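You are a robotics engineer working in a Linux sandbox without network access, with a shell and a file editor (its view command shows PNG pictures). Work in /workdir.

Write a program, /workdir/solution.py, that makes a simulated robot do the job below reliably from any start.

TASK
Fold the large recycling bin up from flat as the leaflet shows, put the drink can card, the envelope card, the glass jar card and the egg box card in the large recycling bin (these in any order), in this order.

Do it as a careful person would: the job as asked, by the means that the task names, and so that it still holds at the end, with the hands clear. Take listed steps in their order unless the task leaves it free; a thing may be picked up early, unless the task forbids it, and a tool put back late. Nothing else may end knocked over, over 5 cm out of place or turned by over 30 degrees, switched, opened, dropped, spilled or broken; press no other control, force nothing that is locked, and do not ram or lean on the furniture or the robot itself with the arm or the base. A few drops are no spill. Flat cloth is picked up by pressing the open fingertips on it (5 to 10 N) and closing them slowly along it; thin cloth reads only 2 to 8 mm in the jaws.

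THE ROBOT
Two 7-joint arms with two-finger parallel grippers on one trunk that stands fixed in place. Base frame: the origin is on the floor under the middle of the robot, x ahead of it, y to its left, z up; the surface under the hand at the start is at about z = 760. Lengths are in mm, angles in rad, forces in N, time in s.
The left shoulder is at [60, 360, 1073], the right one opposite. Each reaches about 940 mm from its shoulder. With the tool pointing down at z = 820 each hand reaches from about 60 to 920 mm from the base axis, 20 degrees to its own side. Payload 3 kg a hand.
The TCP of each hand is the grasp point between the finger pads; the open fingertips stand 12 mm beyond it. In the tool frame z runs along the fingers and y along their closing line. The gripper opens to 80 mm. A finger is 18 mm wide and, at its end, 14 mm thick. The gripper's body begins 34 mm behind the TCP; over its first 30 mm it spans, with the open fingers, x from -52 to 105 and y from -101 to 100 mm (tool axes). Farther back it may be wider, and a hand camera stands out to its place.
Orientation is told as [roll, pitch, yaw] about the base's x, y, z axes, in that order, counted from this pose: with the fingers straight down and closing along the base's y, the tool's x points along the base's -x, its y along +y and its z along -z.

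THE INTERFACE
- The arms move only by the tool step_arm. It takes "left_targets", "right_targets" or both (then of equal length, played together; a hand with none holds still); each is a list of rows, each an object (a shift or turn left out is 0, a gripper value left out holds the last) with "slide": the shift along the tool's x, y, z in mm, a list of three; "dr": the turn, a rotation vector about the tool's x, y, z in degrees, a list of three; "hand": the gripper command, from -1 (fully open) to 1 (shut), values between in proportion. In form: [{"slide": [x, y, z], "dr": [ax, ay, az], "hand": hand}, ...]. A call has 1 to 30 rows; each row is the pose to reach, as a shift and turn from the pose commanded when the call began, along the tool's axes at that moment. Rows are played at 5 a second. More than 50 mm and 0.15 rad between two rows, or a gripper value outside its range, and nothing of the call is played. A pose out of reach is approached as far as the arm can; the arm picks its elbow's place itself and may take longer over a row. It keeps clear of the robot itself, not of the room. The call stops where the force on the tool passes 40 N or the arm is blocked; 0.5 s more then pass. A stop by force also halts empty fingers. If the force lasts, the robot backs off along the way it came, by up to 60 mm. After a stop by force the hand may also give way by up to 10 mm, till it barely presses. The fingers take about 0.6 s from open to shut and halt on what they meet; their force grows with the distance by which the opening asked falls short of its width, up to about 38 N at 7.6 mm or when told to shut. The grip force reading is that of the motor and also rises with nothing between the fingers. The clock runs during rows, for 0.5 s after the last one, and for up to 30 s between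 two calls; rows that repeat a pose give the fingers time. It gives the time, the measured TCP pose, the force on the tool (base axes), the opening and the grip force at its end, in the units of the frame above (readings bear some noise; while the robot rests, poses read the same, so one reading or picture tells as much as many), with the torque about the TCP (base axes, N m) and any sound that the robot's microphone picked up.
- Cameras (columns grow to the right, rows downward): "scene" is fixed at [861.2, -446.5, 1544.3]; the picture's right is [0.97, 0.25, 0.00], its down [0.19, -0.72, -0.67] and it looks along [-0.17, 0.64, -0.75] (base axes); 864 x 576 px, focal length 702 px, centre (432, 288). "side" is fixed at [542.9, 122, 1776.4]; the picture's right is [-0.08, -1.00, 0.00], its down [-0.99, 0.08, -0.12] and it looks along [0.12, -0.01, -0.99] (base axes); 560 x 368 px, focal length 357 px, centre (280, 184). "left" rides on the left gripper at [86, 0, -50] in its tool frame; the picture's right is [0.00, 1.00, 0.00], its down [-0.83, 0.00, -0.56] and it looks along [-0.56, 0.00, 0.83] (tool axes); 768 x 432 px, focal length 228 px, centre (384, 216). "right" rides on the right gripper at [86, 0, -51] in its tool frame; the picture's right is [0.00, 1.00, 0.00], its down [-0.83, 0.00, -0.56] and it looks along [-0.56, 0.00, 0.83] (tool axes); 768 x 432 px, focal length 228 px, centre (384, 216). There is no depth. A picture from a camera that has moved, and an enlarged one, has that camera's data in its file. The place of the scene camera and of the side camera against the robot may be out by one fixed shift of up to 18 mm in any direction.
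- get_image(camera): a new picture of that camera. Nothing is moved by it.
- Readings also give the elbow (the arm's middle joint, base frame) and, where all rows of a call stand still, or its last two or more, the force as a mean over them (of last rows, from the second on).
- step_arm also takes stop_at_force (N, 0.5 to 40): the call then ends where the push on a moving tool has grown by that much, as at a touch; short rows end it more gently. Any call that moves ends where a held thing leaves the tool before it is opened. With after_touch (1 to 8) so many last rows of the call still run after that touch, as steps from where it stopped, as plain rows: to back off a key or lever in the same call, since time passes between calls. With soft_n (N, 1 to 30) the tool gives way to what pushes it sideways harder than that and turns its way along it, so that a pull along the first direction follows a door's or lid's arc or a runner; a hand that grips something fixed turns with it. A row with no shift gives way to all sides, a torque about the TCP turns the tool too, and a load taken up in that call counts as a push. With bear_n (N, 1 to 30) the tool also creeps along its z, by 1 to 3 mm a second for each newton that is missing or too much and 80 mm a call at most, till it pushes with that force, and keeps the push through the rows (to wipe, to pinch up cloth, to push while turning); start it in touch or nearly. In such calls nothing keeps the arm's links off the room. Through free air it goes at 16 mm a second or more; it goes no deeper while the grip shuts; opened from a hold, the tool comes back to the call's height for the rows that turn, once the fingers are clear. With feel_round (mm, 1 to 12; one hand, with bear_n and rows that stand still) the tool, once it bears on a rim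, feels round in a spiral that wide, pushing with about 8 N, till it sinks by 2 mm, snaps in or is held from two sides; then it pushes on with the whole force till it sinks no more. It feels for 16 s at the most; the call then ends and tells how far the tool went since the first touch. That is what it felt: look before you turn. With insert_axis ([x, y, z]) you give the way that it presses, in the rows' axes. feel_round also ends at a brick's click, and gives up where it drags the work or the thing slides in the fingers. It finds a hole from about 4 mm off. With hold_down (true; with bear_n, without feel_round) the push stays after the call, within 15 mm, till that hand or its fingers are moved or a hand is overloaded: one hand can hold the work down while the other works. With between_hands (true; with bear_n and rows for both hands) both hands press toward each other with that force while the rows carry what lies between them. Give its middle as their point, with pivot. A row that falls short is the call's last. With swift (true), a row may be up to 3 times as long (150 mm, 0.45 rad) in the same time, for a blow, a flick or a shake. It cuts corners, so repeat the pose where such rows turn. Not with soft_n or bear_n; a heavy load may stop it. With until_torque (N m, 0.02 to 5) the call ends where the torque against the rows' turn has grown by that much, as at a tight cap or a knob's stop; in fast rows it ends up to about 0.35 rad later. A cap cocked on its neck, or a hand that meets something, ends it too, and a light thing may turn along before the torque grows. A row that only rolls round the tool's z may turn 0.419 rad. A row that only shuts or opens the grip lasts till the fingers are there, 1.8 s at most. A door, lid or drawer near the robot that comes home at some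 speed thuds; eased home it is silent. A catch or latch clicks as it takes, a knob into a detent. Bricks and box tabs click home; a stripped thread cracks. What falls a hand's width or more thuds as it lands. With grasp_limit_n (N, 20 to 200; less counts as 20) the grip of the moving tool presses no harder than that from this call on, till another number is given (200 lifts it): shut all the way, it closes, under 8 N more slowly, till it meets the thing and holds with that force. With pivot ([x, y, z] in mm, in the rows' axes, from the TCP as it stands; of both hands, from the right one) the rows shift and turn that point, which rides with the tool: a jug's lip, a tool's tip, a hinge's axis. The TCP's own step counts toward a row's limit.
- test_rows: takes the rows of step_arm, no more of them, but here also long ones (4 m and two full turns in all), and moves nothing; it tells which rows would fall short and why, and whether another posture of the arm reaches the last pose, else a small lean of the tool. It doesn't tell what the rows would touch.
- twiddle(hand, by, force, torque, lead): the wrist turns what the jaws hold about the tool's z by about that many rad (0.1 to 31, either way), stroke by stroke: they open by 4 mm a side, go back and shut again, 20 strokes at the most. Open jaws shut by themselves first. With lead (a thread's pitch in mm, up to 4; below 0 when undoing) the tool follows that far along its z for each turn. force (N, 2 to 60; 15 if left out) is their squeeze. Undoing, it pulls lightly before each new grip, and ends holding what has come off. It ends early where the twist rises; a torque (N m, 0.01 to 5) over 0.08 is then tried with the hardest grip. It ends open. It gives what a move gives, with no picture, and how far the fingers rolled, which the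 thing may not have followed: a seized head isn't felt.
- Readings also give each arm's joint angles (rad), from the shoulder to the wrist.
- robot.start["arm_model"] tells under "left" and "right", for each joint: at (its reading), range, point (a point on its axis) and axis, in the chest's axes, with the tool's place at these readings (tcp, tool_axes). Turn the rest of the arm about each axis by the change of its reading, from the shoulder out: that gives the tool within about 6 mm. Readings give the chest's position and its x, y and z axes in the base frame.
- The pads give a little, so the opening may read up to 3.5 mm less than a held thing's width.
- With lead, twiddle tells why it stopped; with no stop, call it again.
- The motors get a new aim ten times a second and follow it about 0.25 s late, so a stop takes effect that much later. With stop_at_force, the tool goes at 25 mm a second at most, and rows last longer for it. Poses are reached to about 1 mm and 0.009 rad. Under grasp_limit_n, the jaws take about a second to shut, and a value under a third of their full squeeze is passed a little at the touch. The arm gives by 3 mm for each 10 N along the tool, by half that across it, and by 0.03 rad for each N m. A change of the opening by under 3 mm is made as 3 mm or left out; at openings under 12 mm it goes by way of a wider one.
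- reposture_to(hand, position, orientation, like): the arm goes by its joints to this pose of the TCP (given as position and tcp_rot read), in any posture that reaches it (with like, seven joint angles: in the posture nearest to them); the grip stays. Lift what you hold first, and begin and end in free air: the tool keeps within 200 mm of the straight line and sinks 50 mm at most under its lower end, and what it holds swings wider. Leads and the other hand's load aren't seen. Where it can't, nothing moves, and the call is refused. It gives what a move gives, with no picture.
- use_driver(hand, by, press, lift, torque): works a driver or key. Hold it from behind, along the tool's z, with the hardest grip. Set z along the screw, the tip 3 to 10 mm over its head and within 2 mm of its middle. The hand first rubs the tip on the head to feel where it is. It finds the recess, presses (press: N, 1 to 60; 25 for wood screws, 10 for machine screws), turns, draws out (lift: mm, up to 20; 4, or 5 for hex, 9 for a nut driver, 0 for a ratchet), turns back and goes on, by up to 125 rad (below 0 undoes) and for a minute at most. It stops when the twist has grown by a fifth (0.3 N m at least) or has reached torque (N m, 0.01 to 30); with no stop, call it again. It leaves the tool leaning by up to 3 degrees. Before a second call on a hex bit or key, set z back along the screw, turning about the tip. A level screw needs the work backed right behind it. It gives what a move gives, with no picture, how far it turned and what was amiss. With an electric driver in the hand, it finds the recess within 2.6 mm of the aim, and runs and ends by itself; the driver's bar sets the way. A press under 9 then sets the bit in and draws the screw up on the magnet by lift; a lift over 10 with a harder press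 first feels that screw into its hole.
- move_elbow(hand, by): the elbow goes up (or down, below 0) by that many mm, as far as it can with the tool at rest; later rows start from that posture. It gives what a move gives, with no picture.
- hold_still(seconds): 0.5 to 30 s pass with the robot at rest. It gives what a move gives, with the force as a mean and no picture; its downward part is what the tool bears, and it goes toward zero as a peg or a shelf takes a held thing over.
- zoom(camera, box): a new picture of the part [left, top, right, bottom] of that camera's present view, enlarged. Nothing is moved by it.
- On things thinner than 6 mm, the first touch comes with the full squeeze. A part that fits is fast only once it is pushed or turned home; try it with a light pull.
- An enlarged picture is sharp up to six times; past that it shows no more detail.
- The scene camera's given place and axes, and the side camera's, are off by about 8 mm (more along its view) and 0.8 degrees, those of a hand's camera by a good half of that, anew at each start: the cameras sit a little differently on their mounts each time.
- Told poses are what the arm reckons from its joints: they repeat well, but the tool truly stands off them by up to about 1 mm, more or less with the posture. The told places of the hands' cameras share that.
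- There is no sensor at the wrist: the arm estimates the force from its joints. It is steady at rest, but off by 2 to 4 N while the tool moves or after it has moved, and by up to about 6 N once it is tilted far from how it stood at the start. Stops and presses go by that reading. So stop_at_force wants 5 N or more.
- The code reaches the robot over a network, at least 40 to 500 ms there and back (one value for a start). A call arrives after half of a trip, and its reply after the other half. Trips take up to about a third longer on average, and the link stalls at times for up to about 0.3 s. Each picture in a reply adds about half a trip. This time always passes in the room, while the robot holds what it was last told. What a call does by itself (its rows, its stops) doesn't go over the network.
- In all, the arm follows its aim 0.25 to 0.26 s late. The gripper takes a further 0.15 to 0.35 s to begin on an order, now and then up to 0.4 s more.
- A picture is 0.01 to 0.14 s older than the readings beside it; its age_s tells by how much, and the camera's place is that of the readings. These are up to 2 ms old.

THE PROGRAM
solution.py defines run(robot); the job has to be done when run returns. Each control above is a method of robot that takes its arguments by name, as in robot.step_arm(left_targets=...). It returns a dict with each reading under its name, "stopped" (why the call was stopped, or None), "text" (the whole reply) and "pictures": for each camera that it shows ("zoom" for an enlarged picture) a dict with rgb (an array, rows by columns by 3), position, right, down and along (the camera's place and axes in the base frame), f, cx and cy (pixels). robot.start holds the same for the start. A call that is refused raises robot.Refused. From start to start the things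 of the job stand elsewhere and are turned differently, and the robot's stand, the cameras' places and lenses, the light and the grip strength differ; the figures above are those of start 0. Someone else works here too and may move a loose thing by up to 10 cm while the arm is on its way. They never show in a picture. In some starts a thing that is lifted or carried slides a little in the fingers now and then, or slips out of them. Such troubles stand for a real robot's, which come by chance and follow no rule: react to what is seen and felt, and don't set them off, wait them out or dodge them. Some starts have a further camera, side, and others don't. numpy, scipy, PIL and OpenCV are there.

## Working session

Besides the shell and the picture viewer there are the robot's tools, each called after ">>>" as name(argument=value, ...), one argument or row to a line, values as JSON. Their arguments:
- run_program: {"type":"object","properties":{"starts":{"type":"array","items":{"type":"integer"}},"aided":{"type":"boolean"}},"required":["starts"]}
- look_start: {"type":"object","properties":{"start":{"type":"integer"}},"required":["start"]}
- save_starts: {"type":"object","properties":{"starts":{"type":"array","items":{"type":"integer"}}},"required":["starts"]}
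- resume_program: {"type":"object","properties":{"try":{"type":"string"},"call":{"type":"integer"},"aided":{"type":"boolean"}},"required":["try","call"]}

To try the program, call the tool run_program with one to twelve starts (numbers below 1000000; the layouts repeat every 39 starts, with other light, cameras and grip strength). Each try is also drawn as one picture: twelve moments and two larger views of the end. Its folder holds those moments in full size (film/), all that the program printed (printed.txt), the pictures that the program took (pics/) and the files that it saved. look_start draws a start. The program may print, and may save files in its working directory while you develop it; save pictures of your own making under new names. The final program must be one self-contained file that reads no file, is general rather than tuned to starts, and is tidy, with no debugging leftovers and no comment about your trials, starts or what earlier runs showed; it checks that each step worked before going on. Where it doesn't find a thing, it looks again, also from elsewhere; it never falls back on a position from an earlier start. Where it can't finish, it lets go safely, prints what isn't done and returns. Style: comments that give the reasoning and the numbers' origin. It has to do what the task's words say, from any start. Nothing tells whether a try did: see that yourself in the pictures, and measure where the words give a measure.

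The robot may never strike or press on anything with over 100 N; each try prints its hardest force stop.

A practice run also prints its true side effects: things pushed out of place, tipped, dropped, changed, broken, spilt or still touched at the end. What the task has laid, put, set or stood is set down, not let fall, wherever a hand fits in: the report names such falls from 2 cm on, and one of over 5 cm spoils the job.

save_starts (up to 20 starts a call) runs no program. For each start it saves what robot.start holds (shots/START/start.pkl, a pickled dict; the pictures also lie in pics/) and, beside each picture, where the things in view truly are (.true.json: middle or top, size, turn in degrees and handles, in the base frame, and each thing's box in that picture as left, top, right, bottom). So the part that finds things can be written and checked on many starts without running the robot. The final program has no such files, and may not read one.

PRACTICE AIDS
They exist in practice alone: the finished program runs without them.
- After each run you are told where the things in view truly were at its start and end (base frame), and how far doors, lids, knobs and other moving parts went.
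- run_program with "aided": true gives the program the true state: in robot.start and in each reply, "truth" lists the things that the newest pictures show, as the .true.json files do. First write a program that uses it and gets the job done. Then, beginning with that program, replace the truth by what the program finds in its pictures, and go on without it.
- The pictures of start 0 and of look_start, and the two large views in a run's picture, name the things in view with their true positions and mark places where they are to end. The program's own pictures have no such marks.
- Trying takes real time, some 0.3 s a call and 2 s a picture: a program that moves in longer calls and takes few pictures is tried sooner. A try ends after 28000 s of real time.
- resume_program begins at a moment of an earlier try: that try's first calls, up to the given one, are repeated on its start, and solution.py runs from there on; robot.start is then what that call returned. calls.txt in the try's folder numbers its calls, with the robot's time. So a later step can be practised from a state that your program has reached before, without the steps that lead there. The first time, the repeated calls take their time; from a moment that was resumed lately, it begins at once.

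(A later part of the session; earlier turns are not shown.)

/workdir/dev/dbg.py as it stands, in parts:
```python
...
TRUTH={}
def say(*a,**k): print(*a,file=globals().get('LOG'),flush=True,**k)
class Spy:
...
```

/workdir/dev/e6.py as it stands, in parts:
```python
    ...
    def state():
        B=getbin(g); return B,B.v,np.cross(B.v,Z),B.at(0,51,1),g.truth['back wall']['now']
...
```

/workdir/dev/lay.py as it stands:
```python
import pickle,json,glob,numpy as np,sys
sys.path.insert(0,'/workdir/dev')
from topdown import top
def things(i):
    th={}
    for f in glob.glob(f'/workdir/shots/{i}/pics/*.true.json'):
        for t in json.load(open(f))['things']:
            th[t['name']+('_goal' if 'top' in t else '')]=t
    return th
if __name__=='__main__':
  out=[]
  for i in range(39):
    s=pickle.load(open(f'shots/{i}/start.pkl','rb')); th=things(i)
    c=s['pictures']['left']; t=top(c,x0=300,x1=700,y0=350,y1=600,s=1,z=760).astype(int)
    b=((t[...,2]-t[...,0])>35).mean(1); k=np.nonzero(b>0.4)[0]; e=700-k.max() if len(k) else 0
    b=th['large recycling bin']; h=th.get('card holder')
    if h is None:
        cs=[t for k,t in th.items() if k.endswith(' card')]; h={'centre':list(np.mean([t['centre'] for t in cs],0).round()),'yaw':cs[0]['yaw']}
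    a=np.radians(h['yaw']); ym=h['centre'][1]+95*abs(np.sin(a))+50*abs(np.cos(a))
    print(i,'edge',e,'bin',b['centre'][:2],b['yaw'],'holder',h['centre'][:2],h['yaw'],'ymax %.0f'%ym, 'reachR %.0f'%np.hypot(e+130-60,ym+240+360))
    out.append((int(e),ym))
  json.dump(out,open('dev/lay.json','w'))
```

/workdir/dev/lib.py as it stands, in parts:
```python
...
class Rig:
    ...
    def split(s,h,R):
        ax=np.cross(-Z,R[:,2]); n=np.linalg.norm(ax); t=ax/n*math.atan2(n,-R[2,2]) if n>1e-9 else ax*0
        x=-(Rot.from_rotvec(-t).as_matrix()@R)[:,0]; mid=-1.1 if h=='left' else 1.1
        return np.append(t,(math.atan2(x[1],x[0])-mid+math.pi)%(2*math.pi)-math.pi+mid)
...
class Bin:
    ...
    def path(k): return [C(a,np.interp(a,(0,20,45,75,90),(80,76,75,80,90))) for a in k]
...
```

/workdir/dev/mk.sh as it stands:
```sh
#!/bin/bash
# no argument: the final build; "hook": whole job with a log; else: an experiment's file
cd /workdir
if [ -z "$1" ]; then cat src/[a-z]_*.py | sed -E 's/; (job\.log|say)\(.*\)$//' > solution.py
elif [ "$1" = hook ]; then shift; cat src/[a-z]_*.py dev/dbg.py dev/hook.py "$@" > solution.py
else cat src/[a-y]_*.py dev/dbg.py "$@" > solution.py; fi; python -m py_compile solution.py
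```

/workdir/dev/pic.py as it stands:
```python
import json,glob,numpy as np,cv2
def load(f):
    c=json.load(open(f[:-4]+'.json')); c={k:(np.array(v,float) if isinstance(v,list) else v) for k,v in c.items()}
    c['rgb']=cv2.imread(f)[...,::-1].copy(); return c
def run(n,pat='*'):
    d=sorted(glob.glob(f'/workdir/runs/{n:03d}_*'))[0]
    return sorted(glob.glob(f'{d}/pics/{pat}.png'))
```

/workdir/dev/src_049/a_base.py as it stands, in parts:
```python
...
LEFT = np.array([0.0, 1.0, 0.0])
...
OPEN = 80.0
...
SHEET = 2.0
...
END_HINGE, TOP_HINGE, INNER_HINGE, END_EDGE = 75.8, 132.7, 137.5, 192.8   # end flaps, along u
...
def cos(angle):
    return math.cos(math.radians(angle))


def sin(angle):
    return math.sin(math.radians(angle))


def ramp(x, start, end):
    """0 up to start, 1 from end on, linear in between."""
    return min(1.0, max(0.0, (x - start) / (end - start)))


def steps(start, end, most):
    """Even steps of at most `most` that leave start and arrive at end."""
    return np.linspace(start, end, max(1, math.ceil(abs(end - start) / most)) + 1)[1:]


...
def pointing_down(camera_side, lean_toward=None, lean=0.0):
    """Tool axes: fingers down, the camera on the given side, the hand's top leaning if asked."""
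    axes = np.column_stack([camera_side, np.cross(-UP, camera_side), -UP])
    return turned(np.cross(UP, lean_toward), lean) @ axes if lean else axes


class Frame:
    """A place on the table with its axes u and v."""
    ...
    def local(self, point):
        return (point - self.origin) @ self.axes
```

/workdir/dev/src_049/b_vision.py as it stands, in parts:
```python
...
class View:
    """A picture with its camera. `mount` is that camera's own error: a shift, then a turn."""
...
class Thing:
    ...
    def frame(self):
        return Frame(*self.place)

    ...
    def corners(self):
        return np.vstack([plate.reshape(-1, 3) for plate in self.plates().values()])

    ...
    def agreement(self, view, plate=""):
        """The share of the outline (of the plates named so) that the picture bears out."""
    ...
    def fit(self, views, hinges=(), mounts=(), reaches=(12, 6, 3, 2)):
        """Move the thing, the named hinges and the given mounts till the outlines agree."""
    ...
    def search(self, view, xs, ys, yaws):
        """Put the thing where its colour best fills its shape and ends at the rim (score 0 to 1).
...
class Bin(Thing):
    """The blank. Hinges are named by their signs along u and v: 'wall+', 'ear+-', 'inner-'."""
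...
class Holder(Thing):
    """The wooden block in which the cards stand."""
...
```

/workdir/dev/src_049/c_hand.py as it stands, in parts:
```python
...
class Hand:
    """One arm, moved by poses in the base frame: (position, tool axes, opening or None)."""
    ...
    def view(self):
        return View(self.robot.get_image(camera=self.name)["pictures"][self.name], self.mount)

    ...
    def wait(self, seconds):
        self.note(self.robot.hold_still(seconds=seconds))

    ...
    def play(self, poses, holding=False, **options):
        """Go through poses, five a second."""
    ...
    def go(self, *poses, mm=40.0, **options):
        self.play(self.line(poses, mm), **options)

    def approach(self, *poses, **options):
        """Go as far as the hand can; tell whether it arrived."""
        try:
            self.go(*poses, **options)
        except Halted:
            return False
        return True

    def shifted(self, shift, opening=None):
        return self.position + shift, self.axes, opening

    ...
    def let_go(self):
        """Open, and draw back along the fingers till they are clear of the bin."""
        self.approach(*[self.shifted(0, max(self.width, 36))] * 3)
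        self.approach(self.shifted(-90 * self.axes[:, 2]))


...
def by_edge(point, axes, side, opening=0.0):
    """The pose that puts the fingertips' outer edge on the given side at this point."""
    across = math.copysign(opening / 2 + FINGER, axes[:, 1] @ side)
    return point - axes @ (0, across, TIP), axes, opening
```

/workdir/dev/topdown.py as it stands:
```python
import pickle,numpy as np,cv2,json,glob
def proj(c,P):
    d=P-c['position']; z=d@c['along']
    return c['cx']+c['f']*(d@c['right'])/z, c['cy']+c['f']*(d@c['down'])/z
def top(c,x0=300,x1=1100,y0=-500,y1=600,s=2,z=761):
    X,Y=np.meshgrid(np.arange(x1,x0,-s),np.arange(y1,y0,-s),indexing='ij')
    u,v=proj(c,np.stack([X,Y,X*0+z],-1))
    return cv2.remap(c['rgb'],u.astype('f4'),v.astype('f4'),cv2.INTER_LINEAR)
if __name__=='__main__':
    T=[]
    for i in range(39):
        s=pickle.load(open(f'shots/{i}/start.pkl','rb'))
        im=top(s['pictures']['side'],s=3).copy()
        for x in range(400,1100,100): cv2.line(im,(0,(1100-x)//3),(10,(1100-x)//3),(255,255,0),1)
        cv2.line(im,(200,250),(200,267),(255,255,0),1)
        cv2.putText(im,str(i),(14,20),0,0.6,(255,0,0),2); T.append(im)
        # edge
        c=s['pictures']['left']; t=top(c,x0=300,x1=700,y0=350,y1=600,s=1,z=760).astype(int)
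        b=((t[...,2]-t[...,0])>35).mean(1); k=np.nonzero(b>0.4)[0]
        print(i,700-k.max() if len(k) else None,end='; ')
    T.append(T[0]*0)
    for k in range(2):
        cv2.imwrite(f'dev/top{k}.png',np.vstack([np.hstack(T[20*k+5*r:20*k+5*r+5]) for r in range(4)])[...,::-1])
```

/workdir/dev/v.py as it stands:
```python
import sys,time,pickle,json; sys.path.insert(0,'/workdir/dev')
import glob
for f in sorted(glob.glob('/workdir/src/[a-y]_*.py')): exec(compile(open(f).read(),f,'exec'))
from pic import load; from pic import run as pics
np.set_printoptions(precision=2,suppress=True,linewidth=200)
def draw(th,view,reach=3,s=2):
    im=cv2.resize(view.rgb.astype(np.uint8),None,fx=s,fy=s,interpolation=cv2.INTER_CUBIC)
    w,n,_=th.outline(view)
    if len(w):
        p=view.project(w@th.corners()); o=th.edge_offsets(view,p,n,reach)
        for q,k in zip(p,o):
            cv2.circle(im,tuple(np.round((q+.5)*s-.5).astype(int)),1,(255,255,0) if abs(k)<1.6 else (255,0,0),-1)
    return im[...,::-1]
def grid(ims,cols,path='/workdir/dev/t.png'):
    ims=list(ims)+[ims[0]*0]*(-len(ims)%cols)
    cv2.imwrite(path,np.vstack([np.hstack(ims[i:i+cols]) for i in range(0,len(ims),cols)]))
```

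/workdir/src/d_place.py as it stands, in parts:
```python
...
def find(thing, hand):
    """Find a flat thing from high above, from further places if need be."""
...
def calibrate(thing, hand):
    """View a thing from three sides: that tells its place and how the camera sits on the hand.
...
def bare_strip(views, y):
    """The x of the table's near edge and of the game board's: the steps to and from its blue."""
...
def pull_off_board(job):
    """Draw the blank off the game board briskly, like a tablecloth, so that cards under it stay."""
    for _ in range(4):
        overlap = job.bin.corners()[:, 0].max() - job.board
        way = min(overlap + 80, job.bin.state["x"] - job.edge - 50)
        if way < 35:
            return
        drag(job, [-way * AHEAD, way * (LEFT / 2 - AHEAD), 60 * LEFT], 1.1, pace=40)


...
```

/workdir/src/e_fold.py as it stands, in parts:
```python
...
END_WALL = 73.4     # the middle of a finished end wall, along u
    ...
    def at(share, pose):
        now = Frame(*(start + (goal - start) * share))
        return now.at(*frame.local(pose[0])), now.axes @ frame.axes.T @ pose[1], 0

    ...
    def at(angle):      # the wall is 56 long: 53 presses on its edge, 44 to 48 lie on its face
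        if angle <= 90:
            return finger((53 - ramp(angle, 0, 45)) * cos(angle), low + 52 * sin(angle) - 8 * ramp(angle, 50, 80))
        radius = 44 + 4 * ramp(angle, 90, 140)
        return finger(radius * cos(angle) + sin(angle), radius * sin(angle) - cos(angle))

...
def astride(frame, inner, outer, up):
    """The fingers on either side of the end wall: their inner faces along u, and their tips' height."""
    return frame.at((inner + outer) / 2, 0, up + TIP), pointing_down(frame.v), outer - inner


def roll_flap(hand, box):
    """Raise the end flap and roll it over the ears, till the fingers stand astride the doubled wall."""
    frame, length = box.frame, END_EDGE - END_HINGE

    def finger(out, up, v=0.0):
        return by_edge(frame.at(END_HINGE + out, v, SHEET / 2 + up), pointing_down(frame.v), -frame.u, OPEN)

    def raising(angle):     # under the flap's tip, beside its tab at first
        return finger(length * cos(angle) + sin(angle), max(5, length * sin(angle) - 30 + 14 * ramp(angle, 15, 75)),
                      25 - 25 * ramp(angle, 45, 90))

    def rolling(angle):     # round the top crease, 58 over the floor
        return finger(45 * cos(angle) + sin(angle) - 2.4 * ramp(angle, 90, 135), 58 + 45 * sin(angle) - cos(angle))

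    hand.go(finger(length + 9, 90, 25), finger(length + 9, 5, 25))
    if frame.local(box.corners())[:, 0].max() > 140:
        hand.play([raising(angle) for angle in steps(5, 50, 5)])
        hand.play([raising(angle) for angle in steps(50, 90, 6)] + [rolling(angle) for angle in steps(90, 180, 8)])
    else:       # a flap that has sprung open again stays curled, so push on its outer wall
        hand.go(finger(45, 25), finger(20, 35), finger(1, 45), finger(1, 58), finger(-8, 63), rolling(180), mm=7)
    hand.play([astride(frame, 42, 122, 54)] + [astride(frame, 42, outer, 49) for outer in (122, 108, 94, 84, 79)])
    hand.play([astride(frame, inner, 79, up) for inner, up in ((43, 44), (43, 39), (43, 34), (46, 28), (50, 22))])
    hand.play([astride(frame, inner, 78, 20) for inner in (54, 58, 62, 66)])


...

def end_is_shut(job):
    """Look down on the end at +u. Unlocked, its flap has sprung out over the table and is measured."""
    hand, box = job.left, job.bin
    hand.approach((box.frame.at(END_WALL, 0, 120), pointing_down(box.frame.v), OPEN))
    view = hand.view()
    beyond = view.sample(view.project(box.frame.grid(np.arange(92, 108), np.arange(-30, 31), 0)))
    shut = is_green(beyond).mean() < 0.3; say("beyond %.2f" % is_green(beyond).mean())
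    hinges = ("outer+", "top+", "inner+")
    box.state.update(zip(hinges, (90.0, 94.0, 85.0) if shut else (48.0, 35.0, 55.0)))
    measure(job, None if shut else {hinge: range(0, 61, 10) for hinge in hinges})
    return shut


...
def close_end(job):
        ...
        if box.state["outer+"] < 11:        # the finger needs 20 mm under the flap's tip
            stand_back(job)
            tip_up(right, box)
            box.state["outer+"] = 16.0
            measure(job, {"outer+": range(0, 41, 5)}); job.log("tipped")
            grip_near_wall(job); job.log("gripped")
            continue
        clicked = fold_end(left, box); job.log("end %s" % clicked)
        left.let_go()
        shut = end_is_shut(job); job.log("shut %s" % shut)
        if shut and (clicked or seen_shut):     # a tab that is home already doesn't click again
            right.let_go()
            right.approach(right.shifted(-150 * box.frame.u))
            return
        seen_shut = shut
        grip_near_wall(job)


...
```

```bash
cd /workdir; grep -h "^press" runs/059_*/log.txt; grep -h -E "astride agr|^laid|^taken" runs/059_start25/log.txt | cut -c1-40; python - <<'E'
def sub(path,a,b,count=1):
    s=open(path).read(); assert a in s,(path,a[:60]); open(path,'w').write(s.replace(a,b,count))
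def between(path,a,b,new):
    s=open(path).read(); i=s.index(a); j=s.index(b,i) if b else len(s); open(path,'w').write(s[:i]+new+s[j:])
P='src/e_fold.py'
between(P,'def roll_flap','def end_is_shut','''def roll_flap(hand, frame):
    """Raise the straight end flap with the inner finger, and roll it over the ears."""
    length = END_EDGE - END_HINGE

    def finger(out, up, v=0.0):
        return by_edge(frame.at(END_HINGE + out, v, SHEET / 2 + up), pointing_down(frame.v), -frame.u, OPEN)

    def raising(angle):     # under the flap's tip, beside its tab at first
        return finger(length * cos(angle) + sin(angle), max(5, length * sin(angle) - 30 + 14 * ramp(angle, 15, 75)),
                      25 - 25 * ramp(angle, 45, 90))

    def rolling(angle):     # round the top crease, 58 over the floor
        return finger(45 * cos(angle) + sin(angle) - 2.4 * ramp(angle, 90, 135), 58 + 45 * sin(angle) - cos(angle))

    hand.go(finger(length + 9, 90, 25), finger(length + 9, 5, 25))
    hand.play([raising(angle) for angle in steps(5, 50, 5)])
    hand.play([raising(angle) for angle in steps(50, 90, 6)] + [rolling(angle) for angle in steps(90, 180, 8)])
    hand.play([astride(frame, 42, 122, 54)] + [astride(frame, 42, outer, 49) for outer in (122, 108, 94, 84, 79)])


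def gather_flap(hand, frame):
    """Push a flap that has sprung open, still curled, up again; leaning, the inner finger clears it."""
    def finger(u, up, opening):
        return by_edge(frame.at(u, 0, up), pointing_down(frame.v, frame.u, 30), frame.u, opening)

    hand.go(finger(138, 90, OPEN), finger(138, 25, OPEN))
    hand.go(finger(91, 38, OPEN), mm=8)
    hand.play([finger(91, 40, opening) for opening in (70, 60, 50, 42)])
    hand.go(astride(frame, 42, 79, 49), mm=8)


def press_tab(hand, frame):
    """Bear on the doubled wall's top with the palm while the fingers bring its tab over the slot.

    The wall is 6.8 thick. Squeezed, its layers can't slide, so the fingers first stop short of that.
    """
    hand.play([astride(frame, END_WALL - 7, END_WALL + 7, up) for up in (17, 14, 13)])
    for opening in (7.2, 14, 6.5, 14, 0, 14, 8, 14, 0, 14):
        hand.play([hand.shifted(0, opening)] * 7, bear_n=18); say("press", opening, frame.local(hand.position), hand.width)
        if hand.clicked:
            return


@backs_off
def fold_end(hand, box):
    """Fold the end flap in, from whatever shape it is in, and lock it; tell whether it clicked."""
    frame, hand.clicked = box.frame, False
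    if box.state["outer+"] > 80:
        hand.go(astride(frame, 58, 88, 80))
        hand.go(astride(frame, 58, 88, 20), mm=5, stop_at_force=8)
    else:
        curled = box.state["top+"] + box.state["inner+"] > 65
        (gather_flap if curled else roll_flap)(hand, frame)
        hand.play([astride(frame, inner, 79, up) for inner, up in ((43, 44), (43, 39), (43, 34), (46, 28), (50, 22))])
        hand.play([astride(frame, inner, 78, 20) for inner in (54, 58, 62, 66)])
    press_tab(hand, frame)
    return hand.clicked


''')
sub(P,'''        left.let_go()
        shut =''','''        left.let_go()
        if not clicked:
            left.wait(8)        # friction may hold an unlocked flap for some seconds
        shut =''')
E
cat > dev/e38.py <<'E'
HOLD=('drink','envelope','glass','egg','tea','sweet','glue','card holder')
def board_cards(): return {k[:6]:v['centre'][:2]+[v['yaw']] for k,v in TRUTH.items() if k.split()[0] in('banana','light','cracked','toothbrush')}
class Job:
    def __init__(self, robot):
        readings = dict(robot.start)
        self.left, self.right = Hand(robot, "left", readings), Hand(robot, "right", readings)
        self.bin, self.holder = Bin(), Holder()
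_tb=track_blank
def track_blank(job):
    _tb(job); L=job.left; L.approach((np.array([job.board-10,job.bin.state['y'],930.]),pointing_down(LEFT),OPEN)); L.view()
    print('   far %.0f'%(job.bin.corners()[:,0].max()-job.board),board_cards())
def run(robot):
    robot=Spy(robot); job=Job(robot)
    find(job.holder, job.right); find(job.bin, job.left)
    views = calibrate(job.bin, job.left)
    job.edge, job.board = bare_strip(views[1:], job.bin.state["y"]); print(job.edge,job.board)
    track_blank(job); pull_off_board(job)
E
sed -i 's/1.1, pace=40)/1.1, pace=48)/' src/d_place.py; dev/mk.sh dev/e38.py
```

```text
press 7.5 [72.6 -1.7 24.4] 7.8
press 7.5 [73.8 -1.3 24.4] 7.5
press 7.5 [72.9 -0.5 25.9] 6.2
press 14 [72.  -1.3 24.5] 14.3
press 7.5 [72.  -1.2 25.3] 8.3
press 14 [72.1 -1.4 25.3] 14.4
press 7 [71.9 -1.4 25.3] 8.3
press 14 [72.4 -1.6 25.2] 14.0
press 8 [72.  -1.7 25.3] 8.6
press 14 [72.4 -1.7 25.3] 13.7
press 0 [72.3 -2.1 25.4] 6.1
press 14 [73.  -1.7 24.3] 14.0
press 7.5 [70.6 -0.3 33.2] 33.1
press 14 [70.9 -0.2 33.2] 33.1
press 7 [71.1 -0.1 33.1] 33.1
press 14 [71.3  0.2 33. ] 33.1
press 8 [71.4  0.2 33. ] 33.1
press 14 [71.5  0.2 33. ] 33.1
press 0 [71.5  0.2 33. ] 33.1
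press 14 [71.5  0.2 33. ] 33.1
astride agreement 0.64
taken True t=554 l [ 369.5  519.9 1040.1
laid True 1190 t=571 l [ 369.5  519.9 10
astride agreement 0.43
taken True t=587 l [ 369.5  519.9 1040.1
laid True 1786 t=604 l [ 369.5  519.9 10
astride agreement 0.62
taken True t=620 l [ 369.5  520.  1040.1
laid True 2829 t=637 l [ 369.4  519.9 10
astride agreement 0.54
taken True t=652 l [ 369.6  519.9 1040.1
laid True 3539 t=669 l [ 369.4  519.8 10
```

>>> run_program(
  starts=[25,29,7,20],
  aided=true,
)

```text
start 25: the program ran to its end; ended at 36 s after 23 calls; force stops 1, the hardest at 40 N; side effects: none; picture: runs/062_start25/film.png
truly, at the start (base frame, mm): large recycling bin middle [599.0, 113.0, 763.0], turned -43.0 degrees; drink can card middle [507.0, -195.0, 786.0], turned 8.0 degrees; large recycling bin top [602.0, 116.0, 764.0], turned -43.0 degrees; envelope card middle [598.0, -181.0, 786.0], turned 8.0 degrees; glass jar card middle [521.0, -136.0, 786.0], turned 8.0 degrees; egg box card middle [612.0, -123.0, 786.0], turned 8.0 degrees; tea bag card middle [552.0, -188.0, 786.0], turned 8.0 degrees; card holder middle [571.0, -157.0, 769.0], turned 8.0 degrees; glue tube card middle [567.0, -129.0, 786.0], turned 8.0 degrees; sweet wrapper card middle [643.0, -175.0, 786.0], turned 8.0 degrees; large recycling bin back wall middle [653.0, 171.0, 763.0], turned to 0.0 degrees (shut 90.0, open 0.0); large recycling bin left back ear middle [582.0, 235.0, 762.0], turned to -0.0 degrees (shut 90.0, open 0.0); large recycling bin right back ear middle [722.0, 105.0, 764.0], turned to 0.0 degrees (shut 90.0, open 0.0); banana peel card middle [745.0, 125.0, 762.0], turned -59.0 degrees; large recycling bin left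 outer wall middle [522.0, 184.0, 762.0], turned to 0.2 degrees (shut 90.0, open 0.0); large recycling bin right outer wall middle [676.0, 42.0, 764.0], turned to 0.1 degrees (shut 90.0, open 0.0)
truly, at the end (base frame, mm): large recycling bin middle [437.0, 109.0, 761.0], turned -41.0 degrees; drink can card middle [507.0, -195.0, 786.0], turned 8.0 degrees; large recycling bin top [440.0, 112.0, 762.0], turned -41.0 degrees; envelope card middle [598.0, -181.0, 786.0], turned 8.0 degrees; glass jar card middle [521.0, -136.0, 786.0], turned 8.0 degrees; egg box card middle [612.0, -123.0, 786.0], turned 8.0 degrees; banana peel card middle [735.0, 124.0, 762.0], turned -60.0 degrees; cracked cup card middle [775.0, 55.0, 762.0], turned -89.0 degrees; light bulb card middle [718.0, -14.0, 762.0], turned -45.0 degrees; large recycling bin right back ear middle [560.0, 104.0, 761.0], turned to 0.4 degrees (shut 90.0, open 0.0); large recycling bin right inner wall middle [561.0, 0.0, 761.0], turned to -0.0 degrees (shut 90.0, open 0.0); large recycling bin right wall top middle [538.0, 20.0, 761.0], turned to -0.0 degrees (shut 90.0, open 0.0); toothbrush card middle [835.0, -5.0, 762.0], turned -99.0 degrees; large recycling bin right outer wall middle [515.0, 40.0, 761.0], turned to 0.0 degrees (shut 90.0, open 0.0); large recycling bin back wall middle [490.0, 169.0, 761.0], turned to 0.3 degrees (shut 90.0, open 0.0); bottle card middle [785.0, -85.0, 762.0], turned -119.0 degrees
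truly, parts that move: large recycling bin back wall turns from 90 (shut) to 0 (open) degrees: 0 at the start, 0 to 2.9 on the way, 0.3 at the end; large recycling bin left back ear turns from 90 (shut) to 0 (open) degrees: -0 at the start, -0 to 0.5 on the way, 0.4 at the end; large recycling bin right back ear turns from 90 (shut) to 0 (open) degrees: 0 at the start, 0 to 2 on the way, 0.4 at the end; large recycling bin left outer wall turns from 90 (shut) to 0 (open) degrees: 0.2 at the start, 0 to 0.3 on the way, 0.1 at the end; large recycling bin right outer wall turns from 90 (shut) to 0 (open) degrees: 0.1 at the start, 0 to 1.8 on the way, 0 at the end; large recycling bin left inner wall turns from 90 (shut) to 0 (open) degrees: 0 at the start, 0 to 0 on the way, 0 at the end; large recycling bin left wall top turns from 90 (shut) to 0 (open) degrees: 0.1 at the start, -0.1 to 0.1 on the way, -0.1 at the end; large recycling bin left front ear turns from 90 (shut) to 0 (open) degrees: 0.3 at the start, 0.2 to 0.5 on the way, 0.2 at the end
382.0 700.0
   far 72 {'banana': [745.0, 125.0, -59.0], 'cracke': [775.0, 55.0, -89.0], 'light ': [740.0, -15.0, -57.0]}
drag x=599.7 y=111.5 yaw=137.2 [-150.   -0.   -0.] 48
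  [STOP t=28 stopped in row 7 (left hand): the force on the tool passed its limit at 40 N (th]
   far -88 {'banana': [735.0, 124.0, -60.0], 'cracke': [775.0, 55.0, -89.0], 'light ': [718.0, -14.0, -45.0], 'toothb': [835.0, -5.0, -99.0]}

start 29: the program ran to its end; ended at 53 s after 30 calls; force stops 0; side effects: none; picture: runs/062_start29/film.png
truly, at the start (base frame, mm): large recycling bin middle [659.0, 117.0, 762.0], turned -175.0 degrees; drink can card middle [575.0, -252.0, 786.0], turned -95.0 degrees; large recycling bin top [659.0, 113.0, 763.0], turned -175.0 degrees; envelope card middle [568.0, -344.0, 786.0], turned -95.0 degrees; glass jar card middle [629.0, -280.0, 786.0], turned -95.0 degrees; egg box card middle [622.0, -371.0, 786.0], turned -95.0 degrees; tea bag card middle [571.0, -298.0, 786.0], turned -95.0 degrees; sweet wrapper card middle [564.0, -390.0, 786.0], turned -95.0 degrees; glue tube card middle [625.0, -325.0, 786.0], turned -95.0 degrees; card holder middle [598.0, -323.0, 769.0], turned -95.0 degrees; large recycling bin right inner wall middle [494.0, 102.0, 761.0], turned to 0.1 degrees (shut 90.0, open 0.0); large recycling bin right wall top middle [524.0, 105.0, 761.0], turned to 0.2 degrees (shut 90.0, open 0.0); large recycling bin right outer wall middle [555.0, 108.0, 761.0], turned to 0.6 degrees (shut 90.0, open 0.0); large recycling bin right back ear middle [570.0, 31.0, 761.0], turned to 0.2 degrees (shut 90.0, open 0.0); large recycling bin right front ear middle [557.0, 186.0, 761.0], turned to 0.2 degrees (shut 90.0, open 0.0); large recycling bin back wall middle [666.0, 37.0, 762.0], turned to -0.0 degrees (shut 90.0, open 0.0)
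truly, at the end (base frame, mm): large recycling bin middle [488.0, 114.0, 761.0], turned -173.0 degrees; drink can card middle [575.0, -252.0, 786.0], turned -95.0 degrees; large recycling bin top [488.0, 110.0, 762.0], turned -173.0 degrees; envelope card middle [568.0, -344.0, 786.0], turned -95.0 degrees; glass jar card middle [629.0, -280.0, 786.0], turned -95.0 degrees; egg box card middle [622.0, -371.0, 786.0], turned -95.0 degrees; banana peel card middle [748.0, 125.0, 762.0], turned -75.0 degrees; large recycling bin left inner wall middle [652.0, 135.0, 762.0], turned to 0.5 degrees (shut 90.0, open 0.0); cracked cup card middle [825.0, 55.0, 762.0], turned -89.0 degrees; large recycling bin left wall top middle [622.0, 131.0, 761.0], turned to 0.4 degrees (shut 90.0, open 0.0); light bulb card middle [790.0, -15.0, 762.0], turned -57.0 degrees; large recycling bin left outer wall middle [591.0, 127.0, 761.0], turned to 0.0 degrees (shut 90.0, open 0.0); large recycling bin left back ear middle [592.0, 49.0, 761.0], turned to 0.6 degrees (shut 90.0, open 0.0); toothbrush card middle [885.0, -5.0, 762.0], turned -99.0 degrees; large recycling bin left front ear middle [573.0, 203.0, 761.0], turned to 0.5 degrees (shut 90.0, open 0.0); tea bag card middle [571.0, -298.0, 786.0], turned -95.0 degrees
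truly, parts that move: large recycling bin right inner wall turns from 90 (shut) to 0 (open) degrees: 0.1 at the start, 0 to 0.1 on the way, 0 at the end; large recycling bin right wall top turns from 90 (shut) to 0 (open) degrees: 0.2 at the start, -0.1 to 0.2 on the way, -0.1 at the end; large recycling bin right outer wall turns from 90 (shut) to 0 (open) degrees: 0.6 at the start, -0.4 to 0.6 on the way, -0.4 at the end; large recycling bin right back ear turns from 90 (shut) to 0 (open) degrees: 0.2 at the start, 0.2 to 0.6 on the way, 0.3 at the end; large recycling bin right front ear turns from 90 (shut) to 0 (open) degrees: 0.2 at the start, 0.2 to 0.5 on the way, 0.5 at the end; large recycling bin back wall turns from 90 (shut) to 0 (open) degrees: -0 at the start, -0 to 0.4 on the way, 0.4 at the end; large recycling bin front wall turns from 90 (shut) to 0 (open) degrees: -0 at the start, -0 to 0.4 on the way, 0.4 at the end; large recycling bin left front ear turns from 90 (shut) to 0 (open) degrees: -0 at the start, -0 to 0.6 on the way, 0.5 at the end
431.0 750.0
   far 106 {'cracke': [825.0, 55.0, -89.0], 'light ': [790.0, -15.0, -57.0]}
drag x=660.2 y=116.3 yaw=5.2 [-150.   -0.   -0.] 48
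   far -15 {'banana': [748.0, 125.0, -75.0], 'cracke': [825.0, 55.0, -89.0], 'light ': [790.0, -15.0, -57.0], 'toothb': [885.0, -5.0, -99.0]}
drag x=538.2 y=114.1 yaw=6.7 [-57.2  -0.   -0. ] 48
   far -65 {'banana': [748.0, 125.0, -75.0], 'cracke': [825.0, 55.0, -89.0], 'light ': [790.0, -15.0, -57.0], 'toothb': [885.0, -5.0, -99.0]}

start 7: the program ran to its end; ended at 32 s after 22 calls; force stops 0; side effects: none; picture: runs/062_start7/film.png
truly, at the start (base frame, mm): large recycling bin middle [633.0, 70.0, 762.0], turned -144.0 degrees; drink can card middle [509.0, -295.0, 786.0], turned 47.0 degrees; large recycling bin top [635.0, 67.0, 763.0], turned -144.0 degrees; envelope card middle [572.0, -228.0, 786.0], turned 47.0 degrees; glass jar card middle [484.0, -240.0, 786.0], turned 47.0 degrees; egg box card middle [547.0, -173.0, 786.0], turned 47.0 degrees; large recycling bin front wall middle [586.0, 134.0, 762.0], turned to 0.0 degrees (shut 90.0, open 0.0); tea bag card middle [540.0, -262.0, 786.0], turned 47.0 degrees; large recycling bin right front ear middle [510.0, 76.0, 761.0], turned to 0.1 degrees (shut 90.0, open 0.0); large recycling bin right outer wall middle [549.0, 8.0, 761.0], turned to 0.3 degrees (shut 90.0, open 0.0); large recycling bin left front ear middle [664.0, 189.0, 763.0], turned to -0.0 degrees (shut 90.0, open 0.0); large recycling bin right wall top middle [524.0, -10.0, 761.0], turned to 0.0 degrees (shut 90.0, open 0.0); large recycling bin back wall middle [680.0, 6.0, 762.0], turned to -0.0 degrees (shut 90.0, open 0.0); large recycling bin left outer wall middle [717.0, 131.0, 763.0], turned to 0.5 degrees (shut 90.0, open 0.0); large recycling bin right back ear middle [602.0, -49.0,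 761.0], turned to 0.0 degrees (shut 90.0, open 0.0); large recycling bin right inner wall middle [499.0, -28.0, 761.0], turned to 0.0 degrees (shut 90.0, open 0.0)
truly, at the end (base frame, mm): large recycling bin middle [504.0, 66.0, 761.0], turned -141.0 degrees; drink can card middle [509.0, -295.0, 786.0], turned 47.0 degrees; large recycling bin top [507.0, 63.0, 762.0], turned -141.0 degrees; envelope card middle [572.0, -228.0, 786.0], turned 47.0 degrees; glass jar card middle [484.0, -240.0, 786.0], turned 47.0 degrees; egg box card middle [547.0, -173.0, 786.0], turned 47.0 degrees; banana peel card middle [781.0, 128.0, 762.0], turned -47.0 degrees; cracked cup card middle [825.0, 55.0, 762.0], turned -89.0 degrees; light bulb card middle [790.0, -15.0, 762.0], turned -57.0 degrees; large recycling bin left back ear middle [628.0, 66.0, 761.0], turned to 0.5 degrees (shut 90.0, open 0.0); large recycling bin left inner wall middle [632.0, 171.0, 761.0], turned to -0.0 degrees (shut 90.0, open 0.0); large recycling bin left wall top middle [609.0, 151.0, 761.0], turned to -0.0 degrees (shut 90.0, open 0.0); toothbrush card middle [885.0, -5.0, 762.0], turned -99.0 degrees; large recycling bin left outer wall middle [585.0, 132.0, 761.0], turned to 0.1 degrees (shut 90.0, open 0.0); bottle card middle [835.0, -85.0, 762.0], turned -119.0 degrees; large recycling bin back wall middle [555.0, 4.0, 761.0], turned to 0.3 degrees (shut 90.0, open 0.0)
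truly, parts that move: large recycling bin front wall turns from 90 (shut) to 0 (open) degrees: 0 at the start, 0 to 0.3 on the way, 0.3 at the end; large recycling bin right front ear turns from 90 (shut) to 0 (open) degrees: 0.1 at the start, 0.1 to 0.4 on the way, 0.4 at the end; large recycling bin right outer wall turns from 90 (shut) to 0 (open) degrees: 0.3 at the start, 0 to 0.3 on the way, 0 at the end; large recycling bin left front ear turns from 90 (shut) to 0 (open) degrees: -0 at the start, -0 to 0.2 on the way, 0.2 at the end; large recycling bin right wall top turns from 90 (shut) to 0 (open) degrees: 0 at the start, -0.1 to 0 on the way, -0.1 at the end; large recycling bin back wall turns from 90 (shut) to 0 (open) degrees: -0 at the start, -0 to 0.4 on the way, 0.3 at the end; large recycling bin left outer wall turns from 90 (shut) to 0 (open) degrees: 0.5 at the start, 0.1 to 2.3 on the way, 0.1 at the end; large recycling bin right back ear turns from 90 (shut) to 0 (open) degrees: 0 at the start, 0 to 0.5 on the way, 0.5 at the end
432.0 751.0
   far 66 {'banana': [795.0, 125.0, -59.0], 'cracke': [825.0, 55.0, -89.0], 'light ': [790.0, -15.0, -57.0], 'toothb': [885.0, -5.0, -99.0]}
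drag x=634.3 y=69.1 yaw=36.2 [-145.6   -0.    -0. ] 48
   far -68 {'banana': [781.0, 128.0, -47.0], 'cracke': [825.0, 55.0, -89.0], 'light ': [790.0, -15.0, -57.0], 'toothb': [885.0, -5.0, -99.0]}

start 20: the program ran to its end; ended at 60 s after 40 calls; force stops 2, the hardest at 40 N; side effects: none; picture: runs/062_start20/film.png
truly, at the start (base frame, mm): large recycling bin middle [670.0, 137.0, 761.0], turned -148.0 degrees; drink can card middle [539.0, -198.0, 786.0], turned -13.0 degrees; large recycling bin top [672.0, 133.0, 762.0], turned -148.0 degrees; envelope card middle [629.0, -220.0, 786.0], turned -13.0 degrees; glass jar card middle [575.0, -149.0, 786.0], turned -13.0 degrees; egg box card middle [664.0, -170.0, 786.0], turned -13.0 degrees; sweet wrapper card middle [674.0, -230.0, 786.0], turned -13.0 degrees; tea bag card middle [584.0, -209.0, 786.0], turned -13.0 degrees; glue tube card middle [619.0, -160.0, 786.0], turned -13.0 degrees; card holder middle [613.0, -187.0, 769.0], turned -13.0 degrees; large recycling bin front wall middle [628.0, 204.0, 761.0], turned to 0.1 degrees (shut 90.0, open 0.0); large recycling bin left front ear middle [709.0, 253.0, 762.0], turned to -0.0 degrees (shut 90.0, open 0.0); large recycling bin right front ear middle [548.0, 151.0, 761.0], turned to 0.2 degrees (shut 90.0, open 0.0); large recycling bin left outer wall middle [758.0, 192.0, 762.0], turned to 0.7 degrees (shut 90.0, open 0.0); large recycling bin left wall top middle [784.0, 209.0, 763.0], turned to 0.7 degrees (shut 90.0, open 0.0); large recycling bin left inner wall middle [810.0, 225.0, 764.0], turned to 0.7 degrees (shut 90.0, open 0.0)
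truly, at the end (base frame, mm): large recycling bin middle [548.0, 134.0, 761.0], turned -149.0 degrees; drink can card middle [539.0, -198.0, 786.0], turned -13.0 degrees; large recycling bin top [550.0, 131.0, 762.0], turned -149.0 degrees; envelope card middle [629.0, -220.0, 786.0], turned -13.0 degrees; glass jar card middle [575.0, -149.0, 786.0], turned -13.0 degrees; egg box card middle [664.0, -170.0, 786.0], turned -13.0 degrees; light bulb card middle [840.0, 85.0, 762.0], turned -57.0 degrees; cracked cup card middle [875.0, 155.0, 762.0], turned -89.0 degrees; banana peel card middle [833.0, 223.0, 763.0], turned -66.0 degrees; large recycling bin left back ear middle [670.0, 117.0, 761.0], turned to 0.7 degrees (shut 90.0, open 0.0); large recycling bin left inner wall middle [690.0, 219.0, 761.0], turned to -0.1 degrees (shut 90.0, open 0.0); large recycling bin left wall top middle [664.0, 204.0, 761.0], turned to 0.0 degrees (shut 90.0, open 0.0); toothbrush card middle [935.0, 95.0, 762.0], turned -99.0 degrees; bottle card middle [885.0, 15.0, 762.0], turned -119.0 degrees; large recycling bin left outer wall middle [637.0, 188.0, 761.0], turned to 0.0 degrees (shut 90.0, open 0.0); apple core card middle [850.0, -50.0, 762.0], turned -82.0 degrees
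truly, parts that move: large recycling bin front wall turns from 90 (shut) to 0 (open) degrees: 0.1 at the start, 0.1 to 0.3 on the way, 0.1 at the end; large recycling bin left front ear turns from 90 (shut) to 0 (open) degrees: -0 at the start, -0 to 0.2 on the way, 0.1 at the end; large recycling bin right front ear turns from 90 (shut) to 0 (open) degrees: 0.2 at the start, 0.2 to 0.7 on the way, 0.6 at the end; large recycling bin left outer wall turns from 90 (shut) to 0 (open) degrees: 0.7 at the start, 0 to 1.2 on the way, 0 at the end; large recycling bin left wall top turns from 90 (shut) to 0 (open) degrees: 0.7 at the start, -0 to 0.8 on the way, 0 at the end; large recycling bin left inner wall turns from 90 (shut) to 0 (open) degrees: 0.7 at the start, -0.1 to 0.7 on the way, -0.1 at the end; large recycling bin right outer wall turns from 90 (shut) to 0 (open) degrees: 0.7 at the start, 0 to 0.7 on the way, 0 at the end; large recycling bin right wall top turns from 90 (shut) to 0 (open) degrees: -0.1 at the start, -0.1 to -0.1 on the way, -0.1 at the end
480.0 801.0
   far 57 {'light ': [840.0, 85.0, -57.0], 'cracke': [875.0, 155.0, -89.0], 'banana': [843.0, 223.0, -59.0], 'toothb': [935.0, 95.0, -99.0]}
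drag x=671.1 y=135.9 yaw=32.4 [-137.1   -0.    -0. ] 48
  [STOP t=26 stopped in row 6 (left hand): the force on the tool passed its limit at 40 N (th]
   far 26 {'light ': [840.0, 85.0, -57.0], 'cracke': [875.0, 155.0, -89.0], 'banana': [833.0, 223.0, -66.0], 'toothb': [935.0, 95.0, -99.0]}
drag x=640.3 y=136.1 yaw=32.3 [-106.4   -0.    -0. ] 48
  [STOP t=40 stopped in row 6 (left hand): the force on the tool passed its limit at 40 N (th]
   far -11 {'light ': [840.0, 85.0, -57.0], 'cracke': [875.0, 155.0, -89.0], 'banana': [833.0, 223.0, -66.0], 'toothb': [935.0, 95.0, -99.0]}
drag x=602.3 y=135.3 yaw=32.1 [-68.7  -0.   -0. ] 48
   far -64 {'light ': [840.0, 85.0, -57.0], 'cracke': [875.0, 155.0, -89.0], 'banana': [833.0, 223.0, -66.0], 'toothb': [935.0, 95.0, -99.0]}
```

```bash
cd /workdir; cat runs/053_*/printed.txt | cut -c1-160; python - <<'E'
import sys; sys.path.insert(0,'dev')
from v import *
from lay import things
E2=json.load(open('dev/lay.json'))
for i in range(39):
    th=things(i); b=th['large recycling bin']; B=Bin(); B.state.update(x=b['centre'][0],y=b['centre'][1],yaw=b['yaw'])
    edge=round((E2[i][0]-381)/50)*50+381; far=B.corners()[:,0].max()-edge-320
    if far>-45: print(i,edge,b['centre'],b['yaw']%180,'far %.0f'%far,{k[:6]:(v['centre'][0]-edge-320,v['centre'][1]) for k,v in th.items() if k.split()[0] in('banana','light','cracked')})
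E
```

```text
581.0 901.0
48 5 0 hand [-143.     0.4   -0.1] [4.4, -1.2, 3.0] blank [-86.2  -1.4   0.5]
48 10 0 hand [-141.7   -0.3   -0.9] [3.4, -2.7, 11.4] blank [-130.9   -2.    -1.2]
  [STOP t=92 stopped in row 7 (left hand): the force on the tool passed its limit at 40 N (th]
the left hand was stopped in row 7 (left hand): the force on the tool passed its limit at 40 N (the readings are from after the stop); the commanded pose is now
48 15 0 hand [-92.3  -0.5   1.7] [1.5, 0.8, 2.7] blank [-89.5  -4.6   6.7]
36 6 0 hand [-142.8   -0.5   -0.4] [3.8, 0.9, 4.2] blank [-115.8   -1.5   -2.2]
  [STOP t=148 stopped in row 8 (left hand): the force on the tool passed its limit at 40 N (th]
the left hand was stopped in row 8 (left hand): the force on the tool passed its limit at 40 N (the readings are from after the stop); the commanded pose is now
36 12 0 hand [-102.9    0.4    0.1] [0.5, 0.8, 0.6] blank [-94.2  -0.2  -3.1]
  [STOP t=176 stopped in row 7 (left hand): the force on the tool passed its limit at 40 N (th]
the left hand was stopped in row 7 (left hand): the force on the tool passed its limit at 40 N (the readings are from after the stop); the commanded pose is now
48 8 1 hand [-116.8   -0.6    0.3] [0.0, -0.6, 2.8] blank [-99.3  -2.4   1.5]
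  [STOP t=203 stopped in row 7 (left hand): the force on the tool passed its limit at 40 N (th]
the left hand was stopped in row 7 (left hand): the force on the tool passed its limit at 40 N (the readings are from after the stop); the commanded pose is now
48 8 -1 hand [-64.4  -0.9   0. ] [-0.1, -0.1, 2.8] blank [-58.5  -1.4  -0.1]
430.0 750.0
48 5 0 hand [-142.9   -0.4   -0.4] [3.6, -1.2, 2.5] blank [-99.6  -1.2   4.9]
  [STOP t=55 stopped in row 6 (left hand): the force on the tool passed its limit at 40 N (th]
the left hand was stopped in row 6 (left hand): the force on the tool passed its limit at 40 N (the readings are from after the stop); the commanded pose is now
48 10 0 hand [-19.8  -1.2   1.2] [2.9, -2.3, 2.6] blank [-26.3  -1.7   1.6]
  [STOP t=77 stopped in row 7 (left hand): the force on the tool passed its limit at 40 N (th]
the left hand was stopped in row 7 (left hand): the force on the tool passed its limit at 40 N (the readings are from after the stop); the commanded pose is now
48 15 0 hand [-28.2   1.7  -0.2] [0.0, -0.6, 1.4] blank [-26.5  -0.3  -0.2]
36 6 0 hand [-143.2   -1.4   -0.5] [3.3, -2.1, 6.5] blank [-116.2   -3.1    3.6]
  [STOP t=110 stopped in row 4 (left hand): the force on the tool passed its limit at 40 N (th]
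  [STOP t=122 stopped in row 7 (left hand): the force on the tool passed its limit at 40 N (th]
the left hand was stopped in row 7 (left hand): the force on the tool passed its limit at 40 N (the readings are from after the stop); the commanded pose is now
36 12 0 hand [-24.3  -2.    0.6] [0.0, 0.2, 0.7] blank [-26.6  -2.6   0.6]
48 8 1 hand [-142.    -0.4   -1.2] [6.2, 0.3, 10.4] blank [-107.6   -1.5    3.9]
  [STOP t=175 stopped in row 6 (left hand): the force on the tool passed its limit at 40 N (th]
the left hand was stopped in row 6 (left hand): the force on the tool passed its limit at 40 N (the readings are from after the stop); the commanded pose is now
48 8 -1 hand [-19.7  -1.1   0.3] [-0.1, -0.9, 0.9] blank [-19.7  -1.    0.3]
0 431 [644.0, 284.0, 761.0] 23.0 far 88 {}
1 431 [640.0, 166.0, 761.0] 56.0 far 34 {}
2 481 [665.0, 274.0, 761.0] 67.0 far -2 {}
3 481 [624.0, 191.0, 761.0] 154.0 far 16 {}
4 481 [620.0, 141.0, 761.0] 146.0 far 4 {}
5 581 [752.0, 119.0, 761.0] 100.0 far -30 {}
6 581 [770.0, 176.0, 761.0] 103.0 far -8 {}
7 431 [633.0, 70.0, 762.0] 36.0 far 65 {}
9 431 [606.0, 244.0, 761.0] 94.0 far -33 {}
10 531 [729.0, 167.0, 761.0] 99.0 far -4 {}
13 431 [636.0, 174.0, 761.0] 148.0 far 73 {}
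14 531 [710.0, 204.0, 761.0] 114.0 far -7 {}
15 531 [738.0, 172.0, 762.0] 120.0 far 25 {}
16 581 [722.0, 261.0, 761.0] 151.0 far 12 {}
19 531 [723.0, 225.0, 761.0] 94.0 far -16 {}
20 481 [670.0, 137.0, 761.0] 32.0 far 57 {}
21 381 [589.0, 225.0, 762.0] 176.0 far 83 {}
22 531 [747.0, 343.0, 762.0] 134.0 far 63 {}
23 431 [584.0, 58.0, 761.0] 112.0 far -34 {}
26 431 [651.0, 183.0, 761.0] 110.0 far 31 {}
27 381 [559.0, 176.0, 761.0] 36.0 far 41 {}
28 481 [625.0, 224.0, 761.0] 68.0 far -43 {}
29 431 [659.0, 117.0, 762.0] 5.0 far 104 {}
30 531 [681.0, 96.0, 763.0] 19.0 far 27 {}
31 481 [702.0, 229.0, 762.0] 0.0 far 94 {}
32 531 [702.0, 213.0, 761.0] 83.0 far -33 {}
33 531 [743.0, 199.0, 761.0] 55.0 far 40 {}
34 431 [632.0, 364.0, 761.0] 107.0 far 9 {}
35 531 [736.0, 238.0, 761.0] 104.0 far 9 {}
37 381 [573.0, 141.0, 763.0] 163.0 far 70 {}
38 381 [584.0, 306.0, 762.0] 5.0 far 79 {}
```

```bash
cd /workdir; python - <<'E'
import sys; sys.path.insert(0,'dev')
from v import *
ims=[]
for f in sorted(glob.glob('runs/059_start25/pics/*_right.png')):
    p=load(f)
    if p['position'][2]>865: continue
    v=View(p,np.zeros(6)); h=Holder(); h.state.update(x=571,y=-157,yaw=8)
    a=h.fit([v],mounts=[v.mount]); x,y,yaw=h.place; ims.append(draw(h,v,s=1))
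    near=np.arange(-200,200,4.); t=time.time()
    s=h.search(v,x+near,y+near,yaw+np.arange(-30,31,5)); print(f[-14:],p['position'],'%.2f %.2f'%(a,s),h.place-(x,y,yaw),time.time()-t)
    out=[]
    for du,dv in ((20,0),(-20,0),(46,0),(-46,0),(0,10),(0,-10),(23,56),(92,0)):
        q=Frame(x,y,yaw).at(du,dv); h.state.update(x=q[0],y=q[1],yaw=yaw); out.append(h.agreement(v))
    print(np.array(out))
grid(ims,2)
E
```

```text
/292_right.png [ 421.8 -209.   851.8] 0.74 0.72 [0. 0. 0.] 0.02380204200744629
[0.37 0.4  0.29 0.36 0.3  0.35 0.01 0.27]
/310_right.png [ 512.2 -194.2  852.2] 0.64 0.73 [4. 0. 0.] 0.022284269332885742
[0.4  0.48 0.34 0.53 0.1  0.13 0.02 0.23]
/328_right.png [ 435.8 -150.2  852.2] 0.70 0.75 [0. 0. 0.] 0.0209195613861084
[0.35 0.38 0.25 0.34 0.3  0.29 0.02 0.18]
/346_right.png [ 527.8 -136.3  852.2] 0.67 0.72 [36.  4.  0.] 0.0212247371673584
[0.53 0.56 0.41 0.54 0.12 0.1  0.03 0.31]
```

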